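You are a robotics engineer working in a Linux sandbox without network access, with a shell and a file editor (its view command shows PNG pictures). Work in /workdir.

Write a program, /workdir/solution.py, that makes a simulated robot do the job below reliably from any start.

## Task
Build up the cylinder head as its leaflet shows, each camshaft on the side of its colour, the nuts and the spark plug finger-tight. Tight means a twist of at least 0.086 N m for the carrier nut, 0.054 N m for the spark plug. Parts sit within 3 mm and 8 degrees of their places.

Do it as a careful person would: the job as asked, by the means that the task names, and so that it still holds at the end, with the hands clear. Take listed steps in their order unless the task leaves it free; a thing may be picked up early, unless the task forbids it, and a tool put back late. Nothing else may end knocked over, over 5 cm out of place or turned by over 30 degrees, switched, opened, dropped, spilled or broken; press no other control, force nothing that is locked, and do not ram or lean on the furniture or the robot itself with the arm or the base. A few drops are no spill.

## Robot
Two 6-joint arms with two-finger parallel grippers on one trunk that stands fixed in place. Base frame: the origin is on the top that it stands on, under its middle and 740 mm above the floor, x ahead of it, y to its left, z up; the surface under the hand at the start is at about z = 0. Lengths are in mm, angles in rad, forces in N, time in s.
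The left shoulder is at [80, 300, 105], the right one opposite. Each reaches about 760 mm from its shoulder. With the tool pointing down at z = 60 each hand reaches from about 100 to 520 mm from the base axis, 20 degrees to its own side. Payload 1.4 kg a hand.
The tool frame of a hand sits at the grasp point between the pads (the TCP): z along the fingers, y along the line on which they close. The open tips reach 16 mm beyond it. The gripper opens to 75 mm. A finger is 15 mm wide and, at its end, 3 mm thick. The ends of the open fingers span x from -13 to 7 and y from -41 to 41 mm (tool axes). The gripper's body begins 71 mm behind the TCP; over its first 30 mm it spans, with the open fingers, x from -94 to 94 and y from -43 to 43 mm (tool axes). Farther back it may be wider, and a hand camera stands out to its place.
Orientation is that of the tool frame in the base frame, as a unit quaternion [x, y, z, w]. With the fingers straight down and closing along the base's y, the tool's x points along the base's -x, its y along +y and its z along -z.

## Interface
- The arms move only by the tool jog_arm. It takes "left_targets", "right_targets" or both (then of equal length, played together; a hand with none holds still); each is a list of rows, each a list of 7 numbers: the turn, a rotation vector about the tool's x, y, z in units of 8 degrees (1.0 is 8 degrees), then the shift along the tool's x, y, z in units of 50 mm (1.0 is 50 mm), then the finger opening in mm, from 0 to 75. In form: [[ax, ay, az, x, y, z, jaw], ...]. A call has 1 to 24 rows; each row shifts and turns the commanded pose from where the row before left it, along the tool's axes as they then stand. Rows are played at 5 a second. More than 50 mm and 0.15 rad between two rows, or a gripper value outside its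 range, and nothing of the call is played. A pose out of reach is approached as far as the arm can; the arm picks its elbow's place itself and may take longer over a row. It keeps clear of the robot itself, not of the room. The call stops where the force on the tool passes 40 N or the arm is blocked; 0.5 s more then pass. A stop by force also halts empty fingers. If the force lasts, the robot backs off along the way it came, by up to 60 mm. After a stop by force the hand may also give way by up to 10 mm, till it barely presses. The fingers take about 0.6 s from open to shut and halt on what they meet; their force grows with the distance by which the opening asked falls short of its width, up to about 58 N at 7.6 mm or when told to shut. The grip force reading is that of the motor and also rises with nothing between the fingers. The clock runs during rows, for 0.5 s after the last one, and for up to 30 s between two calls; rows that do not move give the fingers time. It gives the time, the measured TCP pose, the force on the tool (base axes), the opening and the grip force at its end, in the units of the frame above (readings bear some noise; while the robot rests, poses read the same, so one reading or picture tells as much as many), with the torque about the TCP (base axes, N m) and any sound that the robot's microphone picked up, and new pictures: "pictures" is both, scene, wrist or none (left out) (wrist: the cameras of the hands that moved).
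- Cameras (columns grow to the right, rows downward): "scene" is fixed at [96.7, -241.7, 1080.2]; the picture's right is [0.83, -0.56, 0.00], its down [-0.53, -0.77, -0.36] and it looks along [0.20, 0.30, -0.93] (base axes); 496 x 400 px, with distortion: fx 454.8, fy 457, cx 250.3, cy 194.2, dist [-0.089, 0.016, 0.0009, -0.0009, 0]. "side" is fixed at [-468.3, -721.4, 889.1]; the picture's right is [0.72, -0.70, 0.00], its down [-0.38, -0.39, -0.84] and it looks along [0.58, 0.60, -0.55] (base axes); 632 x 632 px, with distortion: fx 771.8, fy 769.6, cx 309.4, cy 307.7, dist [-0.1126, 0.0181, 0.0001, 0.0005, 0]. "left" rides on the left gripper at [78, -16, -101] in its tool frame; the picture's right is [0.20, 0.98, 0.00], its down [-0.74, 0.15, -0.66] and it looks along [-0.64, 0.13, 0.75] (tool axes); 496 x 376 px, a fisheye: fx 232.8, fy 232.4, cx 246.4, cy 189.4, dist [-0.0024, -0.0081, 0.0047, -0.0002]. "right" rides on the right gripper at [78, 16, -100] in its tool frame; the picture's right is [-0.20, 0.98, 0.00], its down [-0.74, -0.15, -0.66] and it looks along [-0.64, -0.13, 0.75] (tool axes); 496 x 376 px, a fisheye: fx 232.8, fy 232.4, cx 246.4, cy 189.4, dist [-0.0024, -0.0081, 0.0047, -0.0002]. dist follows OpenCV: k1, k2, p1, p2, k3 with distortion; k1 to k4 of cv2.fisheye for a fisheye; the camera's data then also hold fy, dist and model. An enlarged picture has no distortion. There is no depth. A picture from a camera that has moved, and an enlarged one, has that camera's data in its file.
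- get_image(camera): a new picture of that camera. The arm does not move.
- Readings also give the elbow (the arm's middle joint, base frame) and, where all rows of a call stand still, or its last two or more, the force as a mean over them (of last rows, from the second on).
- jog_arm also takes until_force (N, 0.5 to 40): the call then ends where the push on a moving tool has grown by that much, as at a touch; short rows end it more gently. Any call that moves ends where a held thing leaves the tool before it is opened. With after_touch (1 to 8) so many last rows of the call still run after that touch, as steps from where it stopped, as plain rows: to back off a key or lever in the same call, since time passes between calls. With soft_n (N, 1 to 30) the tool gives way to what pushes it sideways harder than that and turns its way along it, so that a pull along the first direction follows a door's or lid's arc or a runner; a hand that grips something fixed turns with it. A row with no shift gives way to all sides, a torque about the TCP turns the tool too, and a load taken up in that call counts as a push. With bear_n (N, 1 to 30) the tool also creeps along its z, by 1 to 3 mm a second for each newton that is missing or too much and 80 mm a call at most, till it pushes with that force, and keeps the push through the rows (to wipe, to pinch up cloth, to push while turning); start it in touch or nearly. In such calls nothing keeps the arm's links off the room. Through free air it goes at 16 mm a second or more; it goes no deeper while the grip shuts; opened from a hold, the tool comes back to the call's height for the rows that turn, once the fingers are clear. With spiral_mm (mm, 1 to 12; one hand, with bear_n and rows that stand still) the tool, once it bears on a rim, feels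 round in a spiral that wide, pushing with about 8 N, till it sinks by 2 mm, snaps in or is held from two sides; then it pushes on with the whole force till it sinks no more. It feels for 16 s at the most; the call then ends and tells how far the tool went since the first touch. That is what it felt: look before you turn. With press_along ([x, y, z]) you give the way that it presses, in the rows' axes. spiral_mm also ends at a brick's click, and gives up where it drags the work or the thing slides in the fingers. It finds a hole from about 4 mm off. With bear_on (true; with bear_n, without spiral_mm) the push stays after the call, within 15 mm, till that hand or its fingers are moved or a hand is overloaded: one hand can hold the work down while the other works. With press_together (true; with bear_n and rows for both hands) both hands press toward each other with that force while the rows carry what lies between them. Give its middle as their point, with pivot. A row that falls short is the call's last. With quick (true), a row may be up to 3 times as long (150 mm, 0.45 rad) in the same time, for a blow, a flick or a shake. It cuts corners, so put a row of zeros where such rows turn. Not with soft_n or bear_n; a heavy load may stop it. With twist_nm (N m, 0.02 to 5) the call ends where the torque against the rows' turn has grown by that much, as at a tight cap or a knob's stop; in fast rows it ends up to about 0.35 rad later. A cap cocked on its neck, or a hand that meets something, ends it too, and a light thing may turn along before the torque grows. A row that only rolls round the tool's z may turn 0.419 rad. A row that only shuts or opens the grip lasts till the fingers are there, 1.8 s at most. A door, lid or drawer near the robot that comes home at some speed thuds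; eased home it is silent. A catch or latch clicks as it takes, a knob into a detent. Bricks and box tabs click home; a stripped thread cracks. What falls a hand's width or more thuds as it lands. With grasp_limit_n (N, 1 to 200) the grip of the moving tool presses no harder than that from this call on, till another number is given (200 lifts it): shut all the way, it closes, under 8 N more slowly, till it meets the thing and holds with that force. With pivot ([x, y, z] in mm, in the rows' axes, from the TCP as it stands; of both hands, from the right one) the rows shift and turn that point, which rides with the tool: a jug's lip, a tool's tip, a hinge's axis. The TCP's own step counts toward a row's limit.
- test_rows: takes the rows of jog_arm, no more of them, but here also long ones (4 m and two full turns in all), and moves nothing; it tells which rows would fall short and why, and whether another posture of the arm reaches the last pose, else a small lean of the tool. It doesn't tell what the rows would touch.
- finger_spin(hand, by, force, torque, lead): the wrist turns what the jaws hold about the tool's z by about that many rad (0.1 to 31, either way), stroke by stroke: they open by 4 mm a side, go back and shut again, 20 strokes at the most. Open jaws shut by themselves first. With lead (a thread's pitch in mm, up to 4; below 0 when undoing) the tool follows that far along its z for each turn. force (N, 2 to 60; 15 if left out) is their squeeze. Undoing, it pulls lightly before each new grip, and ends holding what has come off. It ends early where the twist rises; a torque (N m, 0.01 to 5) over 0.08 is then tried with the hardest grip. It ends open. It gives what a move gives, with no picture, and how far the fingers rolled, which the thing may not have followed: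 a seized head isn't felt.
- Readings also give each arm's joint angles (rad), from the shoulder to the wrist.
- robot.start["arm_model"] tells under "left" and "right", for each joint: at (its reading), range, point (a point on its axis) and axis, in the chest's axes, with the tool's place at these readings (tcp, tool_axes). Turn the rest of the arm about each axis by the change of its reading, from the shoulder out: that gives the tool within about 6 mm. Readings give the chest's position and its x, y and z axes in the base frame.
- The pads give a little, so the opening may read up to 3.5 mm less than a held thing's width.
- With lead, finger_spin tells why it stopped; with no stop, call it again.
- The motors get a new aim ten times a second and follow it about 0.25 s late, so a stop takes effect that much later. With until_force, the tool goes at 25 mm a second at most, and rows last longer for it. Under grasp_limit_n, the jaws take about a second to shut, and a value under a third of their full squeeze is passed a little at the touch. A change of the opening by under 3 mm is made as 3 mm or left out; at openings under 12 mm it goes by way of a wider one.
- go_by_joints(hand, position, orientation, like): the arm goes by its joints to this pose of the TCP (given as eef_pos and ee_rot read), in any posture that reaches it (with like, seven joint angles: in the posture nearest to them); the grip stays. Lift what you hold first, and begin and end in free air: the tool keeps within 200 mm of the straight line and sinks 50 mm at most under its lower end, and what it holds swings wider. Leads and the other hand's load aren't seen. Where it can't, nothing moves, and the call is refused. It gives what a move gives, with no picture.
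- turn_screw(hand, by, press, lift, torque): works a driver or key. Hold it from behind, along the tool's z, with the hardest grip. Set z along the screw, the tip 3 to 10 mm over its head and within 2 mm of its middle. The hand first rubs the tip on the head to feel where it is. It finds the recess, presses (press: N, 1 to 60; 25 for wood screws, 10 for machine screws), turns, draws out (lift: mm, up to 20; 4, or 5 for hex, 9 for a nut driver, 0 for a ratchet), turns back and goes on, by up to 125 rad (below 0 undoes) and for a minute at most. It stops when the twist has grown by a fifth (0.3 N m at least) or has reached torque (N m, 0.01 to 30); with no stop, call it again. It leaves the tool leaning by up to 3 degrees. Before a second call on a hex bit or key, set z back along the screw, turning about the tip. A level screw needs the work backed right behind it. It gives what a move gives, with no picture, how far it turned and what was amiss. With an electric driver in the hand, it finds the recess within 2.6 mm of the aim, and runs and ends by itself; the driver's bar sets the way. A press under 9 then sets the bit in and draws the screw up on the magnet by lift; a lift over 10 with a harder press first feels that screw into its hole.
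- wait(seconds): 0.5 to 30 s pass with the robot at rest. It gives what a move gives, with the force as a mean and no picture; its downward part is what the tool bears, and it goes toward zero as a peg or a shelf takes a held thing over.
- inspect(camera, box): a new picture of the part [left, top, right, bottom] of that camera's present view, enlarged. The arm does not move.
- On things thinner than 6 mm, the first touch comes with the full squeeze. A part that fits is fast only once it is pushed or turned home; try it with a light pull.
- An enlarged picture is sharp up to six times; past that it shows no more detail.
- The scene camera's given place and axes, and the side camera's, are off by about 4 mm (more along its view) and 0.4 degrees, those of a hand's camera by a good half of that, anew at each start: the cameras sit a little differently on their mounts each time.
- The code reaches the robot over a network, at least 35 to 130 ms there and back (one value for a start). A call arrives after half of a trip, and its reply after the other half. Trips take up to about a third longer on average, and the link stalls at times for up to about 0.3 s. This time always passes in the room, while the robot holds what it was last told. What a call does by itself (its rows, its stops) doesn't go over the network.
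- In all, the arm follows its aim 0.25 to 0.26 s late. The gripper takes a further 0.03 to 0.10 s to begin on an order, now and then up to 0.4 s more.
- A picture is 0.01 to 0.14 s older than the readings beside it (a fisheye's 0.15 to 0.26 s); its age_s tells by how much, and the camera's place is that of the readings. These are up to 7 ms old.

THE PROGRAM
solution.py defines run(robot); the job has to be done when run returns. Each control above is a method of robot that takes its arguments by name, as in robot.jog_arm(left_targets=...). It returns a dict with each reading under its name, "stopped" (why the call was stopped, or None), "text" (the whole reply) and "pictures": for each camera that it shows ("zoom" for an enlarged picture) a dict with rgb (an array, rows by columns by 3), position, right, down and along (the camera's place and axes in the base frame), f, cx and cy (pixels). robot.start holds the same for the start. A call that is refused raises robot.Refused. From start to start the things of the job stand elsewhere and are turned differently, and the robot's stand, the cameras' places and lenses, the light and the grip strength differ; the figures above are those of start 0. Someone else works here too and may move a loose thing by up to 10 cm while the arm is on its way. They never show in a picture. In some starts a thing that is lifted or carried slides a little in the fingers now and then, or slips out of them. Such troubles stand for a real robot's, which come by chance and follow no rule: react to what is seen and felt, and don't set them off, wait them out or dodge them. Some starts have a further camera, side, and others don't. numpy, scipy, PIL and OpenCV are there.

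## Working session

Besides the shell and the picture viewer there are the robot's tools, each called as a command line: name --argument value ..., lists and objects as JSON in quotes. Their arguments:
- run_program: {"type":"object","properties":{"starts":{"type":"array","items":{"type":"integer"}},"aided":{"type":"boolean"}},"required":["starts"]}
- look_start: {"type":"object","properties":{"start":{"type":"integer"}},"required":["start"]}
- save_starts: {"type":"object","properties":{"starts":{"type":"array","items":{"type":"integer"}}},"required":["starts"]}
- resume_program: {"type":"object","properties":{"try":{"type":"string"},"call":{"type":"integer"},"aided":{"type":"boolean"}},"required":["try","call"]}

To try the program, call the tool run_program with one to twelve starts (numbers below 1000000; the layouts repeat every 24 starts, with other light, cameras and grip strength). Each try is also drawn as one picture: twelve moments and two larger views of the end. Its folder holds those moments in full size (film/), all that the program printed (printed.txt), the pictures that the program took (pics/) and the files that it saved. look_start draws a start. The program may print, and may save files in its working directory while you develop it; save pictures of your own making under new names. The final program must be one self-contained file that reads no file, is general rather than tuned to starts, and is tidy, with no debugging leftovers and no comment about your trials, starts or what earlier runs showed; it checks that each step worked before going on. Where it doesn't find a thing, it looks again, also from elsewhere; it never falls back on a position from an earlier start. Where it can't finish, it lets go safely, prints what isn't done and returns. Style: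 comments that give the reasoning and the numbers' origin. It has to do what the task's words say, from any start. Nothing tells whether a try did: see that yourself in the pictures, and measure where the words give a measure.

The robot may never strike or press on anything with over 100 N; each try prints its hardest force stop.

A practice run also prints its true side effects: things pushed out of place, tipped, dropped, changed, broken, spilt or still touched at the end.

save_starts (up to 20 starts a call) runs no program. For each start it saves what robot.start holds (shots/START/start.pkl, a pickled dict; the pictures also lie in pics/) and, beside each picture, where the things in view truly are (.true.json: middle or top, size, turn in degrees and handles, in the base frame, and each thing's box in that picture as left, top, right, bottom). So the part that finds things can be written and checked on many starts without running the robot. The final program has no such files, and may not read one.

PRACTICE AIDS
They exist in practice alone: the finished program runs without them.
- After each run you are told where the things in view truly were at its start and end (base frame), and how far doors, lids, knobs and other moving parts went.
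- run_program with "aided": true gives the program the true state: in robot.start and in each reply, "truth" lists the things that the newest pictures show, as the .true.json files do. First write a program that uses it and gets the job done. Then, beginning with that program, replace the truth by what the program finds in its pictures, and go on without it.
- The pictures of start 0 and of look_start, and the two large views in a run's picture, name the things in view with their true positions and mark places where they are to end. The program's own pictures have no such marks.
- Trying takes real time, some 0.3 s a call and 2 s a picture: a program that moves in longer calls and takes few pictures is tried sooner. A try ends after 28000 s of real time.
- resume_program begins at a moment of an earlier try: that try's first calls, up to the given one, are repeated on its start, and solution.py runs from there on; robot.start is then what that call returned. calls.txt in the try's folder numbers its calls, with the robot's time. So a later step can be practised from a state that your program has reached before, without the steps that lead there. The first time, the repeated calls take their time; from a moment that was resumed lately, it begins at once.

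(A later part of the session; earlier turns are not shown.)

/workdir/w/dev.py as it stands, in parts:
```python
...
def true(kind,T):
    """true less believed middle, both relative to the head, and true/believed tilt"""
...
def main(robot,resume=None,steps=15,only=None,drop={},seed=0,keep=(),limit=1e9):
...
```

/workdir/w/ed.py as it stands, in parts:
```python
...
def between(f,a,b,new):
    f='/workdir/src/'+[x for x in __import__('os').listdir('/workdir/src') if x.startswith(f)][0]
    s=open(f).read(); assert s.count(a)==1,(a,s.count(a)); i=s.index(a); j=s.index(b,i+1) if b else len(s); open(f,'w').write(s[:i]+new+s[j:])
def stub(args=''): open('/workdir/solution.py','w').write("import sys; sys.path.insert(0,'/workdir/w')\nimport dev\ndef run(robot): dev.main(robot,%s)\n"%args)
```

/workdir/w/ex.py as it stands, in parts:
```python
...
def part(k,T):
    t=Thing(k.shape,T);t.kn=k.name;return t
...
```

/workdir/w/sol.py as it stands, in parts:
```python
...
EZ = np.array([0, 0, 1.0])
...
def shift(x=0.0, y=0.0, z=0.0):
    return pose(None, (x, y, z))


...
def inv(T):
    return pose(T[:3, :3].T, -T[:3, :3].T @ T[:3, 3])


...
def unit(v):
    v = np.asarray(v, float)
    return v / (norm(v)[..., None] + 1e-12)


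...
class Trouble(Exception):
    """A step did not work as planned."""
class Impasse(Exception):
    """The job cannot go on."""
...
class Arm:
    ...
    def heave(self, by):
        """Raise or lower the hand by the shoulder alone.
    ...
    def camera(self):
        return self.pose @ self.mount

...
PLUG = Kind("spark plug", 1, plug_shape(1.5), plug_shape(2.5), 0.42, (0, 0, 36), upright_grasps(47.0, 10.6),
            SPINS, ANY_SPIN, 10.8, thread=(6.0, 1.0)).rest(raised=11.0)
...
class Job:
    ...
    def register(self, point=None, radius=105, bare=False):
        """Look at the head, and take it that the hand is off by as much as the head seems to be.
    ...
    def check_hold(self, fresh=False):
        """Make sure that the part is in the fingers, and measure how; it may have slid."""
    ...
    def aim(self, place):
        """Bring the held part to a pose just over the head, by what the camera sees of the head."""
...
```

```bash
cd /workdir; sed -n '/^class Arm/,$p' src/40_arm.py; cat /tmp/m1.txt /tmp/m2.txt
```

```text
class Arm:
    """One arm: what it was told, what it reads, and where its hand truly is."""

    def __init__(self, robot, name):
        self.robot, self.name = robot, name
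        start = robot.start
        self.base = np.r_[start["arm_model"][name]["point"][0][:2], start["chest position"][2]].round()
        self.offsets = np.zeros(6)                # true joint angles less the read ones
        self.foot = self.base                     # where the arm truly stands
        self.bias = np.eye(4)                     # what a picture says is left over, here and now
        self.calibrated = False
        self.centre, self.width = np.zeros(6), DEAD_BAND.copy()     # command less reading, at rest
        self.way = np.zeros(6)                    # the way each joint was last driven
        self.command = None                       # as joints; aim is the same as a pose
        self.read(start)
        self.command, self.aim, self.sure = self.q, forward(self.q, self.base), False
        self.jaw = min(self.gap, 75.0)
        self.mount = inv(forward(self.q, self.base)) @ camera_pose(start["pictures"][name])
        self.part, self.hold = None, None         # what it holds, and that part's pose in the tool frame
        self.unloaded = None                      # the dead bands as they were before it took that up

    def read(self, reply):
        angles = reply[self.name + "_joint angles"]
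        side = -1 if self.name == "left" else 1
        q = np.array([side * angles[0], angles[1], angles[3], angles[4],
                      side * (angles[5] - np.pi / 2), side * angles[6]])
        # The angles are good to 0.6 mrad and the tool's place to 0.2 mm; both are made use of.
        T = forward(q, self.base)
        slopes = jacobian(q, self.base, T[:3, 3])[:3] * 0.6e-3
        q += 0.6e-3 * slopes.T @ np.linalg.solve(slopes @ slopes.T + 0.2 ** 2 * np.eye(3),
                                                 reply[self.name + "_eef_pos"] - T[:3, 3])
        if self.command is not None:
            q -= np.clip(GIVE * (self.command - q), -MOST_GIVE, MOST_GIVE)
        self.q, self.gap, self.reply = q, reply[self.name + "_finger_gap"], reply

    # -- where the hand truly is -------------------------------------------------------------
    @staticmethod
    def sagged(q):
        return q + np.array([0, SHOULDER_FLEX * math.sin(q[1]), 0, 0, 0, 0])

    def pose_at(self, q):
        return self.bias @ forward(self.sagged(q) + self.offsets, self.foot)

    @property
    def pose(self):
        return self.pose_at(self.q)

    def joints_for(self, T, margin=JOINT_MARGIN):
        """The readings at which the tool truly has this pose, or None if it is out of reach."""
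        q = inverse(inv(self.bias) @ T, self.foot)
        if q is None:
            return None
        q = 2 * q - self.sagged(q) - self.offsets
        return q if (q > JOINT_LOW + margin).all() and (q < JOINT_HIGH - margin).all() else None

    def reach(self, point):
        return math.hypot(point[0] - self.base[0], point[1] - self.base[1])

    def around(self, azimuth, reach, z):
        return np.array([self.base[0] + reach * math.cos(azimuth), self.base[1] + reach * math.sin(azimuth), z])

    def azimuth(self, point):
        return math.atan2(point[1] - self.base[1], point[0] - self.base[0])

    # -- commands ----------------------------------------------------------------------------
    def anchor(self):
        """Make the command exactly known again. The hand must be in free air."""
        q = np.clip(self.q + self.centre, JOINT_LOW + 0.02, JOINT_HIGH - 0.02)
        T = forward(q, self.base)
        try:
            reply = self.robot.go_by_joints(hand=self.name, position=T[:3, 3].round(1).tolist(),
                                            orientation=Rotation.from_matrix(T[:3, :3]).as_quat().tolist(),
                                            like=list(self.reply[self.name + "_joint angles"]))
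        except self.robot.Refused:
            return
        self.command, self.aim, self.sure = q, T, not reply["stopped"]
        self.read(reply)

    def rows(self, commands, jaws):
        """The rows for some joint commands, a long one split, and the commanded pose they end at."""
        rows, here, before = [], self.aim, self.command
        for q, jaw in zip(commands, jaws):
            whole = to_step(inv(here) @ forward(q, self.base))
            n = int(max(norm(whole[:3]) / 45, norm(whole[3:]) / 0.14)) + 1
            for k in range(1, n + 1):
                step = to_step(inv(here) @ forward(before + (q - before) * k / n, self.base))
                # The robot rounds each row to 0.1 mm; so must this account, or it would drift.
                step = np.r_[step[:3].round(1), step[3:].round(4)]
                rows.append(as_row(step, jaw))
                here = here @ from_step(step)
            before = q
        return rows, here

    def allowed(self, path):
        """Whether the robot, which keeps clear of itself, would let the arm pass through these joints."""
        marks = path[::-(len(path) // 24 + 1)][::-1]
        poses = [self.aim] + [forward(q + self.centre, self.base) for q in marks]
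        rows = [as_row(to_step(inv(A) @ B), self.jaw) for A, B in zip(poses, poses[1:])]
        return "every row" in self.robot.test_rows(**{self.name + "_targets": rows})["text"]

    def play(self, commands, jaws=None):
        """Play joint commands, a row each."""
        commands = [np.clip(q, JOINT_LOW + 0.004, JOINT_HIGH - 0.004) for q in commands]
        jaws = jaws or [self.jaw] * len(commands)
        rows, self.aim = self.rows(commands, jaws)
        self.command, self.jaw = commands[-1], jaws[-1]
        for k in range(0, len(rows), 24):
            try:
                reply = self.robot.jog_arm(**{self.name + "_targets": rows[k:k + 24]})
            except self.robot.Refused as refusal:
                reply = {**self.reply, "stopped": str(refusal)}
            self.read(reply)
            if reply["stopped"] or "out of reach" in reply["text"]:
                self.lose_count(reply)
                if reply["stopped"] or k + 24 < len(rows):
                    raise Trouble(f"the {self.name} arm was stopped: {reply['stopped'] or 'out of reach'}")

    def lose_count(self, reply):
        """After a stop or a row that fell short, the command is only known to be near the reading."""
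        self.command, self.sure = None, False
        self.read(reply)
        self.command = self.q + (0 if reply["stopped"] else self.centre + HOLD * self.way * self.width)
        self.aim = forward(self.command, self.base)

    def leading(self, path):
        """Commands that lead each joint along a path by its dead band, and the last ways driven."""
        commands, driven, before = [], np.zeros(6), self.q
        for q in path:
            moves = np.abs(q - before) > 7e-4
            driven = np.where(moves, np.sign(q - before), driven)
            before = np.where(moves, q, before)
            commands.append(q + self.centre + np.where(driven, driven, HOLD * self.way) * self.width)
        return commands, driven

    def follow(self, path, learn=0.4, jaw=None):
        """Move through joint angles, a row each, the jaws first.

        In free air the share learn of what each joint falls short by is put down to its dead band.
        """
        before, waiting = self.q, []
        if jaw is not None:
            self.jaw, waiting = jaw, [self.command] * 2
        commands, driven = self.leading(path)
        self.way = np.where(driven, driven, self.way)
        # Three more rows let the arm arrive; then the lead is eased, or the joints would creep on.
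        self.play(waiting + commands + commands[-1:] * 2 + [path[-1] + self.centre + HOLD * self.way * self.width])
        if learn and self.sure:
            moved = np.abs(self.q - before) > 1.5e-3
            # A joint that stuck needs a little more than it was given.
            short = np.where(moved, np.clip(path[-1] - self.q, -0.03, 0.03),
                             driven * np.clip(0.5 * np.abs(path[-1] - self.q), 2.5e-3, 7e-3)) * (driven != 0)
            self.centre += np.where(moved, learn, 0.7) * short
            self.width = np.clip(self.width + 0.4 * (1 - learn) * driven * short, 0.6 * DEAD_BAND, 1.6 * DEAD_BAND)

    def line(self, goal, step=12.0):
        """Joint readings along a straight line to a true pose, easing out; None if out of reach."""
        start = self.pose
        whole = to_step(inv(start) @ goal)
        n = int(max(norm(whole[:3]) / step, norm(whole[3:]) / (step / 150))) + 1
        shares = [k / n for k in range(1, n)] + ([1 - 0.3 / n] if n > 1 else []) + [1]
        path = [self.joints_for(start @ from_step(whole * share), 0.02) for share in shares]
        return None if any(q is None for q in path) else path

    def move(self, goal, step=12.0, learn=0.4):
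        path = self.line(goal, step)
        if path is None:
            raise Trouble(f"the {self.name} arm cannot reach along a line")
        self.follow(path, learn)

    def heave(self, by):
        """Raise or lower the hand by the shoulder alone.

        The top of the head is level with the shoulder, so there this goes straight up and down,
        however far the joint is off; a move of all joints strays by 2 mm or so.
        """
        angle = by / (self.reach(self.pose[:3, 3]) - SHOULDER_OUT)
        self.follow([self.q - (0, a, 0, 0, 0, 0) for a in np.linspace(0, angle, int(abs(by) / 5) + 2)[1:]], 0)

    def error(self, goal, point):
        """What a point of the tool (tool frame) and the tool's turn lack of a pose, in base axes."""
        now = self.pose
        return np.r_[apply(goal, point) - apply(now, point), to_step(goal @ inv(now))[3:]]

    def correction(self, goal, point, limits):
        """The joint step that best makes up an error.

        Each joint that is moved lands a little off, so only those are moved that are worth it:
        in the end just the wrist, whose levers are short.
        """
        lack = self.error(goal, point) / limits
        slopes = jacobian(self.q + self.offsets, self.foot, apply(inv(self.bias) @ self.pose, point)) / limits[:, None]
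        best = np.inf, None
        for count in range(1, 7):
            for joints in map(list, itertools.combinations(range(6), count)):
                step = np.zeros(6)
                step[joints] = np.linalg.lstsq(slopes[:, joints], lack, rcond=None)[0]
                cost = norm(lack - slopes @ step) ** 2 + ((STEP_NOISE * slopes[:, joints]) ** 2).sum()
                if cost < best[0] and (np.abs(self.q + step - (JOINT_LOW + JOINT_HIGH) / 2)
                                       < (JOINT_HIGH - JOINT_LOW) / 2 - 0.02).all():
                    best = cost, step
        if best[1] is None:
            raise Trouble(f"the {self.name} arm is at a joint's limit")
        return best[1]

    def settle(self, goal, point, sideways, height, tilt=1.0 * DEG, turn=1.5 * DEG, tries=8, clear=False):
        """Bring a point of the tool to where a pose has it. Tells whether that came within the limits."""
        limits = np.array([sideways, sideways, height, tilt, tilt, turn])
        learnt = self.centre.copy(), self.width.copy()
        for _ in range(tries):
            lack = self.error(goal, point) / limits
            if max(norm(lack[:2]), abs(lack[2]), norm(lack[3:5]), abs(lack[5])) <= 1:
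                return True
            self.follow([self.q + self.correction(goal, point, limits)])
        if not clear:         # something may be in the way, and its push is not to be taken for friction
            self.centre, self.width = learnt
        return False

    def grip(self, opening):
        self.play([self.command] * 2, [opening] * 2)

    def load(self, part, hold):
        self.part, self.hold, self.unloaded = part, hold, (self.centre.copy(), self.width.copy())

    def unload(self):
        """The arm no longer bears the part, whose weight it had learnt to make up for."""
        self.part, (self.centre, self.width) = None, self.unloaded

    def release(self, opening):
        """Open the jaws, but first command the middle of every dead band, so that the arm does not spring."""
        self.play([self.q + self.centre] * 4, [self.jaw] * 2 + [opening] * 2)

    # -- the camera --------------------------------------------------------------------------
    @property
    def camera(self):
        return self.pose @ self.mount

    def look(self, point, radius):
        """An enlarged view of a ball round a point."""
        picture = enlarge(self.robot, self.name, self.camera, point, radius)
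        if picture is None:
            raise Trouble(f"the {self.name} hand's camera does not face what it is to look at")
        return View(picture, self.camera, self.screens())

    def limbs(self):
        """The whole arm, as it stands in a fixed camera's way."""
        s = Shape(10.0)
        joints = [F[:3, 3] for F in link_frames(self.q, self.base)]
        for a, b in zip(joints[1:], joints[2:]):
            if norm(b - a) > 1:
                s.prism(shift(*a) @ turn_onto(EZ, unit(b - a)), 42, -30, norm(b - a) + 30)
        return s, np.eye(4)

    def screens(self):
        """The hand, and what it holds."""
        held = [(self.part.shape, self.pose @ self.hold)] if self.part else []
        return [(hand_shape(round(self.gap)), self.pose)] + held
  140 .....................
  126 .....................
  140 .....................
```

```bash
cd /workdir; awk '$1>=805 && $1<=900' runs/043_start41/log.txt | grep -v "turn\|loose" | cut -c1-175 | head -70; sed -n '120,200p' w/dev.py; cat w/ed.py
```

```text
805    part 0.87 [-0.12 -0.83 0.33] [0.01 -0.05 -8.42] | T [61. -52. 122.] off [0.1 0.8 0.2] tilt 0/0
805   confirm nut [-0.05 0.02 -0.51] 0.05
805 SNAP clock 1734 real 1748 cpu 439
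805 STEP 12 nut
806  fetch nut [255. 373. 5.] left grasp 3 1.96 4.68
809    part 0.86 [0.61 -1.14 0.53] [-0.01 -0.04 0.18] | T [-108. -12. 6.] off [-0.2 -0.1 -0. ] tilt 0/0
813    part 0.81 [-0.32 -0.03 -0. ] [0.05 -0. 4.37] | T [-108. -12. 6.] off [0.1 -0.1 0.5] tilt 0/0
816    grasp [0.3 0.24 -0.64] gap 11.80 60.00
817    load [0. 0. 0. 0. 0. 0.]
818    held 0.86 0.51 11.80 [-0.83 -0.09 -0.21 -0.21 0.11 -0.38] | T [-110. -11. 24.] off [-0.1 0.4 -0. ] tilt 1/0
818  deliver seat 2.34 120.00 -0.10
821    head 0.71 550 [-0.74 -1.62 0.6 ]
822    held 0.89 0.86 11.80 [-0.26 -0.1 0.51 -0.79 0.07 -1.24] | T [-58. 53. 152.] off [0.7 2.2 -1.6] tilt 1/1
828    head 0.79 46 [0.31 -0.69 -0.28]
828    aim [-0.25 0.36 -0.12] [-0.17 -0.21 -0.53]
829     dip 0.40 [0.01 -0.19 6.7 ] | T [-61. 55. 135.] off [-0. 3.2 -1.3] tilt 1/0
830     z -3.10 [0.39 1.18 7.11] [0.3, -1.1, 6.8] | T [-60. 56. 135.] off [0.8 2.9 -1.7] tilt 1/2
831     z -6.60 [1.51 1.06 6.77] [-1.4, -1.4, 10.4] | T [-59. 57. 135.] off [0.6 4.1 -1.4] tilt 2/2
832 TROUBLE the nut did not go in
832  deliver seat 2.66 120.00 -0.10
833    head 0.68 530 [0.02 0.05 -0.43]
834    held 0.86 0.85 11.80 [-0.29 0.16 0.52 1.37 -0.03 2.22] | T [-64. 55. 143.] off [0.1 2.1 -0.7] tilt 1/0
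838    head 0.85 42 [0.08 -0.03 0.57]
838    aim [-0.09 -0.07 -0.73] [0.18 0.69 -1.56]
839     dip 0.40 [-0.09 0.54 6.49] | T [-61. 55. 135.] off [0.1 2.4 -1.1] tilt 0/0
840     z -3.10 [0.39 0.69 7.26] [1.1, 0.3, 6.6] | T [-60. 55. 135.] off [0.7 2.4 -1.9] tilt 1/2
841     z -6.60 [0.42 1.25 6.95] [-1.2, -2.4, 11.6] | T [-60. 55. 135.] off [0.7 1.8 -1.5] tilt 1/2
842 TROUBLE the nut did not go in
842  deliver seat 2.98 120.00 -0.10
843    head 0.68 530 [-0.17 0.41 -0.11]
844    held 0.88 0.84 11.80 [-0.32 -0.05 0.56 -0.34 0.14 -0.53] | T [-62. 54. 142.] off [0.1 2.1 -1.6] tilt 1/0
851    head 0.80 45 [0.34 -0.48 -0.19]
851    aim [-0.33 0.66 0.88] [0.45 -0.18 -1.09]
855    head 0.85 43 [0.1 -0.46 -0.13]
855    aim [-0.3 0.25 -0.33] [-0.02 0.17 -1.85]
856     dip 0.40 [0.43 -0.25 6. ] | T [-60. 55. 135.] off [0.5 2.5 -0.6] tilt 1/0
857     z -3.10 [1.87 0.72 6.68] [0.8, -0.2, 5.8] | T [-59. 57. 135.] off [0.2 3.7 -1.3] tilt 2/2
858     z -6.60 [2.5 1.65 6.37] [-0.6, -2.6, 8.8] | T [-59. 57. 135.] off [-0.4 2.7 -1. ] tilt 2/2
859 TROUBLE the nut did not go in
859  deliver seat 3.30 60.00 -0.05
860    head 0.70 535 [-0.34 0.59 -0.2 ]
861    held 0.89 0.86 11.80 [-0.33 -0.09 0.54 -0.61 0.32 -0.96] | T [-62. 55. 143.] off [0.3 1.3 -1.1] tilt 1/1
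868    head 0.40 143 [0.43 0.47 0.66]
869    head 0.67 609 [-1.1 1.75 -0.57]
869    aim [0.96 -1.49 0.04] [0.18 0.07 -0.65]
875    head 0.74 110 [0.09 -0.04 -0.41]
875    aim [0.02 0.14 0.82] [0.12 0.01 1.09]
876     dip 0.40 [-0.57 -0.49 3.88] | T [-60. 52. 133.] off [1.6 1.1 -0.5] tilt 1/1
877     z -3.10 [-2.17 -0.33 0.4 ] [1.2, 1.1, 4.2] | T [-61. 52. 129.] off [2.3 1. -1. ] tilt 0/0
878    unload [4.05 -10.49 -0.48 6.59 4.12 4.56] [3.97 1.88 2.6 2.44 4. -2.38]
880    risen [-0.32 0.26 11.43]
881    head 0.47 471 [1.05 -0.28 -0.49]
882    head 0.78 450 [0.41 2.1 1.04]
883    part 0.79 [1.01 1.33 0.1 ] [-0.05 -0.11 0.64] | T [-61. 52. 129.] off [0.9 -0.5 -0.3] tilt 0/0
883   confirm nut [0.04 0.11 7.3 ] 0.21
883  tighten left grasp 0 3.16 120.00
886    head 0.69 608 [-0.24 -0.06 0.29]
    t=t['things'] if isinstance(t,dict) else t
    for x in t:
        if 'cam carrier' in x['name'] and _D.get('at') and not any(a.part for a in J[0].arms) and (key:=(*x['centre'],x['tilt'])) not in _D['done']: _D['done'].add(key);log('    TRUEC',x['centre'],x['yaw'],x['tilt'])
        if 't camshaft' in x['name']:
            v=(x['tilt'],)
            if LAST.get(x['name'],(0,))!=v and x['centre'][2]<100 and x['centre'][2]>96 and not any(a.part and a.part.kind is sol.CAMSHAFT for a in J[0].arms): log('    TRUE',x['name'][:4],x['centre'],x['tilt']);LAST[x['name']]=v
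def final(): return str(LAST)
def number(): return int(re.search(r'start(\d+)',os.getcwd())[1])
def main(robot,resume=None,steps=15,only=None,drop={},seed=0,keep=(),limit=1e9):
    global SEED,KEEP,LIMIT
    LIMIT=limit
    DROP.update(drop);SEED=seed;KEEP=keep or KEEP
    job=J[0]=start(robot,resume)
    try:
        if not resume:
            job.begin();snap(job)
            import dettest;log('SURVEY',dettest.compare(job.world,number()))
        for k in only or ():
            _D['step']=k;_D['at']=0
            try: job.install(sol.STEPS[k])
            except sol.Impasse as e:
                log('IMPASSE',str(e));print('IMPASSE',k,str(e)[:80]);_D['at']=0;job.persist(job.leave,4)
                if str(e)!='limit': break
                job.world.parts=[p for p in job.world.parts if not (p.kind is sol.STEPS[k][0] and p.tries and not p.seated)]
            snap(job)
        while len(job.done)<steps and not only:
            job.install(sol.STEPS[len(job.done)]);snap(job)
        msg='END ok'
    except Exception as e: msg='END FAIL '+(str(e) if isinstance(e,(sol.Trouble,sol.Impasse)) else traceback.format_exc()[-700:])
    _D['at']=0
    if steps==15: log('LEAVE',job.persist(job.leave,4))
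    log('FINAL',final());log(msg);print(msg,len(job.done),f'calls {job.robot.n} real {time.time()-T0:.0f} cpu {time.process_time():.0f}')
_load=load
def load(name,robot):
    job,n=_load(name,robot)
    if job.world:
        w=job.world
        if not hasattr(w,'lost'):
            new=sol.World(w.bench,job.arms);w.places,w.chances,w.lost=new.places,new.chances,[]
        for p in w.parts+[a.part for a in job.arms if a.part]: p.__dict__.setdefault('checked',p.seated);p.__dict__.setdefault('askew',p.kind is sol.CAMSHAFT);p.__dict__.setdefault('sought',False)
    return job,n
def sub(f,a,b,n=1):
    f='/workdir/src/'+[x for x in __import__('os').listdir('/workdir/src') if x.startswith(f)][0]
    s=open(f).read(); assert s.count(a)>=1,(f,a); assert n==0 or s.count(a)==1,('many',f,a); open(f,'w').write(s.replace(a,b))
def between(f,a,b,new):
    f='/workdir/src/'+[x for x in __import__('os').listdir('/workdir/src') if x.startswith(f)][0]
    s=open(f).read(); assert s.count(a)==1,(a,s.count(a)); i=s.index(a); j=s.index(b,i+1) if b else len(s); open(f,'w').write(s[:i]+new+s[j:])
def stub(args=''): open('/workdir/solution.py','w').write("import sys; sys.path.insert(0,'/workdir/w')\nimport dev\ndef run(robot): dev.main(robot,%s)\n"%args)
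```

```bash
cd /workdir/w; ./E <<'EOF'
between('80','''        self.register(hole[:3, 3], 62)
        arm.heave(-11''','''    def aim(self''','''        self.register(hole[:3, 3], 62)
        arm.heave(-11 - (arm.pose @ arm.hold - rim)[2, 3])
        log("   gauge0", (rim - arm.pose @ arm.hold)[2, 3], true(PLUG, arm.pose @ arm.hold))  # DEV
        # The push bends the arm, and may tip the plug in the fingers.
        self.register(hole[:3, 3], 62)
        log("   gauge1", (rim - arm.pose @ arm.hold)[2, 3], true(PLUG, arm.pose @ arm.hold))  # DEV
        self.check_hold()
        plug = arm.pose @ arm.hold
        ray = unit(plug[:3, 3] - arm.camera[:3, 3])
        # The touch is good to 0.7 mm in height and the picture to 2 mm in depth; the flatter the ray, the less it tells.
        slide = (rim - plug)[2, 3] * ray[2] / (ray[2] ** 2 + (0.7 / 2) ** 2)
        log("   gauge2", (rim - plug)[2, 3], slide, ray, true(PLUG, plug), true(PLUG, shift(*slide * ray) @ plug))  # DEV
        if abs(slide) < 8:
            arm.hold = inv(arm.pose) @ shift(*slide * ray) @ plug
        arm.heave(5)

''')
stub("resume='/workdir/runs/043_start39/snap/221.pkl',steps=5,keep=('held','head')")
EOF
cat /tmp/m1.txt /tmp/m2.txt; grep -n "^22[01]" ../runs/043_start39/calls.txt | head
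```

```text
  140 .....................
  126 .....................
  112 .....................
   98 ...               ...
   84 ...               ...
   70 ...               ...
   56 ...               ...
   42 ...               ...
   28 ...               ...
   14 ...               ...
    0 ...               ...
  -14 ...               ...
  -28 ...               ...
  -42 ...               ...
  140 .....................
  126 .....................
  112 .....................
   98 .....................
   84 ....             ....
   70 ....             ....
   56 ....             ....
   42 ....             ....
   28 ....             ....
220:220 357.6 s inspect
221:221 357.8 s inspect
```

resume_program --try "043_start39" --call 221 --aided true

```text
start 39: the program ran to its end; ended at 743 s after 198 calls; force stops 0; side effects: none; picture: runs/044_start39/film.png
truly, at the start (base frame, mm): blue inlet camshaft middle [447.0, 353.0, 34.0], turned -87.0 degrees; red exhaust camshaft middle [131.0, 102.0, 18.0], turned 2.0 degrees; bucket tappet middle [524.0, 374.0, 11.0], turned -137.0 degrees; bucket tappet middle [235.0, 109.0, 11.0], turned 104.0 degrees; bucket tappet middle [248.0, 253.0, 11.0], turned -3.0 degrees; bucket tappet middle [518.0, 131.0, 11.0], turned 63.0 degrees; dowel pin middle [313.0, -96.0, 12.0], turned -133.0 degrees; cam carrier middle [440.0, -22.0, 9.0], turned 88.0 degrees; dowel pin middle [498.0, 91.0, 12.0], turned -116.0 degrees; cam carrier middle [138.0, -101.0, 9.0], turned -140.0 degrees; carrier nut middle [260.0, -71.0, 6.0], turned -55.0 degrees; carrier nut middle [232.0, 171.0, 6.0], turned 69.0 degrees; carrier nut middle [301.0, -37.0, 6.0], turned 106.0 degrees; carrier nut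 middle [330.0, -145.0, 6.0], turned 50.0 degrees; spark plug middle [469.0, -147.0, 48.0], turned -92.0 degrees; double sliding gear middle [370.0, -330.0, 29.0], turned -90.0 degrees
truly, at the end (base frame, mm): blue inlet camshaft middle [447.0, 353.0, 34.0], turned -87.0 degrees; red exhaust camshaft middle [131.0, 102.0, 18.0], turned 2.0 degrees; bucket tappet middle [327.0, 111.0, 73.0], turned 149.0 degrees; bucket tappet middle [403.0, 149.0, 73.0], turned 119.0 degrees; bucket tappet middle [327.0, 149.0, 73.0], turned -48.0 degrees; bucket tappet middle [403.0, 111.0, 73.0], turned 45.0 degrees; dowel pin middle [313.0, -96.0, 12.0], turned -133.0 degrees; cam carrier middle [440.0, -22.0, 9.0], turned 88.0 degrees; dowel pin middle [498.0, 91.0, 12.0], turned -116.0 degrees; cam carrier middle [138.0, -101.0, 9.0], turned -140.0 degrees; carrier nut middle [260.0, -71.0, 6.0], turned -55.0 degrees; carrier nut middle [232.0, 171.0, 6.0], turned 69.0 degrees; carrier nut middle [301.0, -37.0, 6.0], turned 106.0 degrees; carrier nut middle [330.0, -145.0, 6.0], turned 50.0 degrees; spark plug middle [365.0, 130.0, 99.0], turned -15.0 degrees; camshaft rest middle [406.0, 343.0, 16.0], turned -87.0 degrees
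END ok 5 calls 419 real 258 cpu 7
```

```bash
cd /workdir; grep -v "turn\|loose" runs/044_start39/log.txt | cut -c1-185 | head -70; ls runs/044_start39/dbg | head -30
```

```text
221 STEP 4 spark plug
221  fetch spark plug [466. -146. 47.] left grasp 4 5.82 9.28
224    part 0.69 [0.3 -4.2 1.3] [-0.1 0. 0. ] | T [104. -277. 48.] off [-0.2 1.2 -0.3] tilt 0/0
228    part 0.76 [4. -3.4 0.8] [-0.2 0. -0. ] | T [104. -277. 48.] off [-4.2 4.6 0.2] tilt 0/0
240    grasp [0.2 0. 0.1] gap 9.50 54.00
241    load [0. 0. 0. 0. 0. 0.]
242    held 0.83 0.17 9.50 [-0.3 0.4 -0.8 -0.1 -0.2 0.1] | T [104. -274. 69.] off [-3.6 5.6 -0.3] tilt 0/0
242  deliver seat 2.70 120.00 0.04
246    head 0.85 571 [-1.7 0.5 -1.2]
247    held 0.77 0.74 9.50 [0.1 0. -0.1 0. -0. -0. ] | T [-5. -1. 137.] off [-2.4 -2.2 1.4] tilt 1/1
249    head 0.82 420 [0.2 0. -0.3]
250    gauge0 0.57 | T [-8. 5. 111.] off [-2.8 -2.1 2.1] tilt 1/1
251    head 0.78 395 [0.2 0.1 -0.4]
251    gauge1 0.99 | T [-8. 5. 111.] off [-3. -2.3 2.5] tilt 1/1
252    held 0.79 0.79 9.50 [0. 0. -0. 0. -0.1 -0. ] | T [-8. 5. 111.] off [-3. -2.3 2.5] tilt 1/1
252    gauge2 0.99 -1.28 [0.7 0.5 -0.5] | T [-8. 5. 111.] off [-3. -2.3 2.5] tilt 1/1 | T [-8. 5. 111.] off [-2.1 -1.7 1.8] tilt 1/1
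258    head 0.80 422 [-0.7 -1.2 0.3]
258    aim [0.7 0.9 -1. ] [-0.4 -0.6 2. ]
264    head 0.81 395 [-0.1 1.7 0.1]
264    aim [-0.1 -1.5 0.2] [-0.4 -0.2 -0.9]
274    head 0.83 420 [0.9 -0.1 0.1]
274    aim [-1.2 0.3 -0.9] [-0.3 -0.2 -0.3]
285    head 0.81 399 [-0.4 -0.3 0.1]
285    aim [-0.5 -0.3 -0.7] [-1.3 -0.8 1.3]
286     dip 0.30 [0.6 0.5 1.8] | T [0. -2. 108.] off [-1.5 -0.9 1.5] tilt 3/3
287     z -3.20 [2. 1.5 -1. ] [2.1, -3.2, 2.0] | T [0. 0. 105.] off [-1.9 -1.3 1.3] tilt 0/0
288     z -6.70 [2.5 2.2 -1.3] [3.7, -3.9, 3.6] | T [0. 0. 105.] off [-2.3 -2.2 1.6] tilt 0/0
289    unload [0.3 8.5 -10.2 -3.2 -0.5 0.3] [0. -10.7 -0.5 -6.1 -1.1 -0.7]
291    risen [-3.5 1.6 40.4]
292    head 0.15 477 [0. 0.2 0.2]
293    head 0.82 552 [2.1 0.3 2.2]
294    part 0.76 [2.4 1.7 0.9] [0.3 0.4 -0. ] | T [0. 0. 104.] off [-0.5 2.5 1.8] tilt 0/0
294   confirm spark plug [0.1 -0.2 5. ] 0.24
294  tighten left grasp 1 2.18 120.00
298    head 0.89 695 [-0.2 -0.4 -0.3]
322    head 0.86 530 [-0.5 0.2 -0.1]
323    part 0.72 [-0.5 -0.2 0.7] [0.2 0. 0. ] | T [0. 0. 103.] off [0.5 0.3 -0.1] tilt 0/0
323   height [-0.1 0.1 3.9]
342    head 0.85 552 [0.8 1. 0.2]
343    part 0.65 [-0.1 -0. -0.2] [0. 0.9 0. ] | T [0. 0. 101.] off [0. 0. 0.3] tilt 0/1
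343   height [-0.5 -0.3 2. ]
377    head 0.88 521 [-0.1 -0.2 -0.2]
378    part 0.70 [-1.1 -0.7 1.7] [0.2 -1.1 -0. ] | T [0. 0. 100.] off [1.1 0.7 -0.7] tilt 0/1
378   height [0.5 0.5 0.8]
418    head 0.91 540 [-0.9 -0.8 0.5]
419    part 0.82 [-1. 0. 0.6] [0. 0.2 0. ] | T [0. 0. 99.] off [1. -0. -0.3] tilt 0/0
419   confirm spark plug [-0.1 0. -0.5] 0.20
419 SNAP clock 743 real 258 cpu 7
419 FINAL {}
419 END ok
0224_part.jpg
0228_part.jpg
0242.pkl
0242_held.jpg
0246.pkl
0246_head.jpg
0247.pkl
0247_held.jpg
0249.pkl
0249_head.jpg
0251.pkl
0251_head.jpg
0252.pkl
0252_held.jpg
0258.pkl
0258_head.jpg
0264.pkl
0264_head.jpg
0274.pkl
0274_head.jpg
0285.pkl
0285_head.jpg
0292.pkl
0292_head.jpg
0293.pkl
0293_head.jpg
0294_part.jpg
0298.pkl
0298_head.jpg
0322.pkl
```

```bash
cd /workdir/w; ./E <<'EOF'
sub('80','''        # The rim is from 5.3 to 12.8 mm out.
        rim = shift(*9 * unit(np.cross(EZ, hole[:3, 3] - arm.camera[:3, 3]))) @ hole
''','''        # The rim is from 5.3 to 12.8 mm out. The plug's tip, which meets it, stands 0.8 mm proud of the thread.
        rim = shift(*9 * unit(np.cross(EZ, hole[:3, 3] - arm.camera[:3, 3])) + 0.8 * EZ) @ hole
''')
EOF
cat > ../solution.py <<'EOF'
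import sys; sys.path.insert(0,'/workdir/w')
import dev,sol
aim=sol.Job.aim
def aim2(self,place):
    if self.arm.part.misses<4:
        self.arm.heave(14);raise sol.Trouble('test')
    aim(self,place)
def tighten(self,part,seat): raise sol.Impasse('limit')
sol.Job.aim=aim2;sol.Job.tighten=tighten
def run(robot): dev.main(robot,only=(4,),steps=0)
EOF
grep -h "fetch spark" ../runs/043*/log.txt | cut -c1-80; cat /tmp/m1.txt /tmp/m2.txt | grep -c "[Xo]"
```

```text
446  fetch spark plug [432. 106. 47.] left grasp 1 1.79 3.28
204  fetch spark plug [399. -184. 47.] left grasp 4 4.38 8.00
221  fetch spark plug [441. -133. 47.] left grasp 4 4.11 7.66
224  fetch spark plug [446. -138. 47.] left grasp 4 4.24 7.80
221  fetch spark plug [466. -146. 47.] left grasp 4 5.82 9.28
224  fetch spark plug [471. -155. 47.] left grasp 5 5.08 9.56
466  fetch spark plug [362. 113. 101.] left grasp 1 1.88 3.75
228  fetch spark plug [459. -139. 47.] right grasp 4 2.29 8.49
260  fetch spark plug [493. 207. 47.] left grasp 1 1.96 3.39
183  fetch spark plug [492. 206. 47.] left grasp 1 1.94 3.36
210  fetch spark plug [518. -53. 47.] left grasp 4 4.17 7.65
192  fetch spark plug [496. 186. 47.] left grasp 1 2.07 3.53
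220  fetch spark plug [506. -190. 47.] right grasp 4 2.51 8.67
203  fetch spark plug [494. -116. 47.] left grasp 4 4.91 8.53
189  fetch spark plug [484. -160. 47.] right grasp 4 2.41 8.52
0
```

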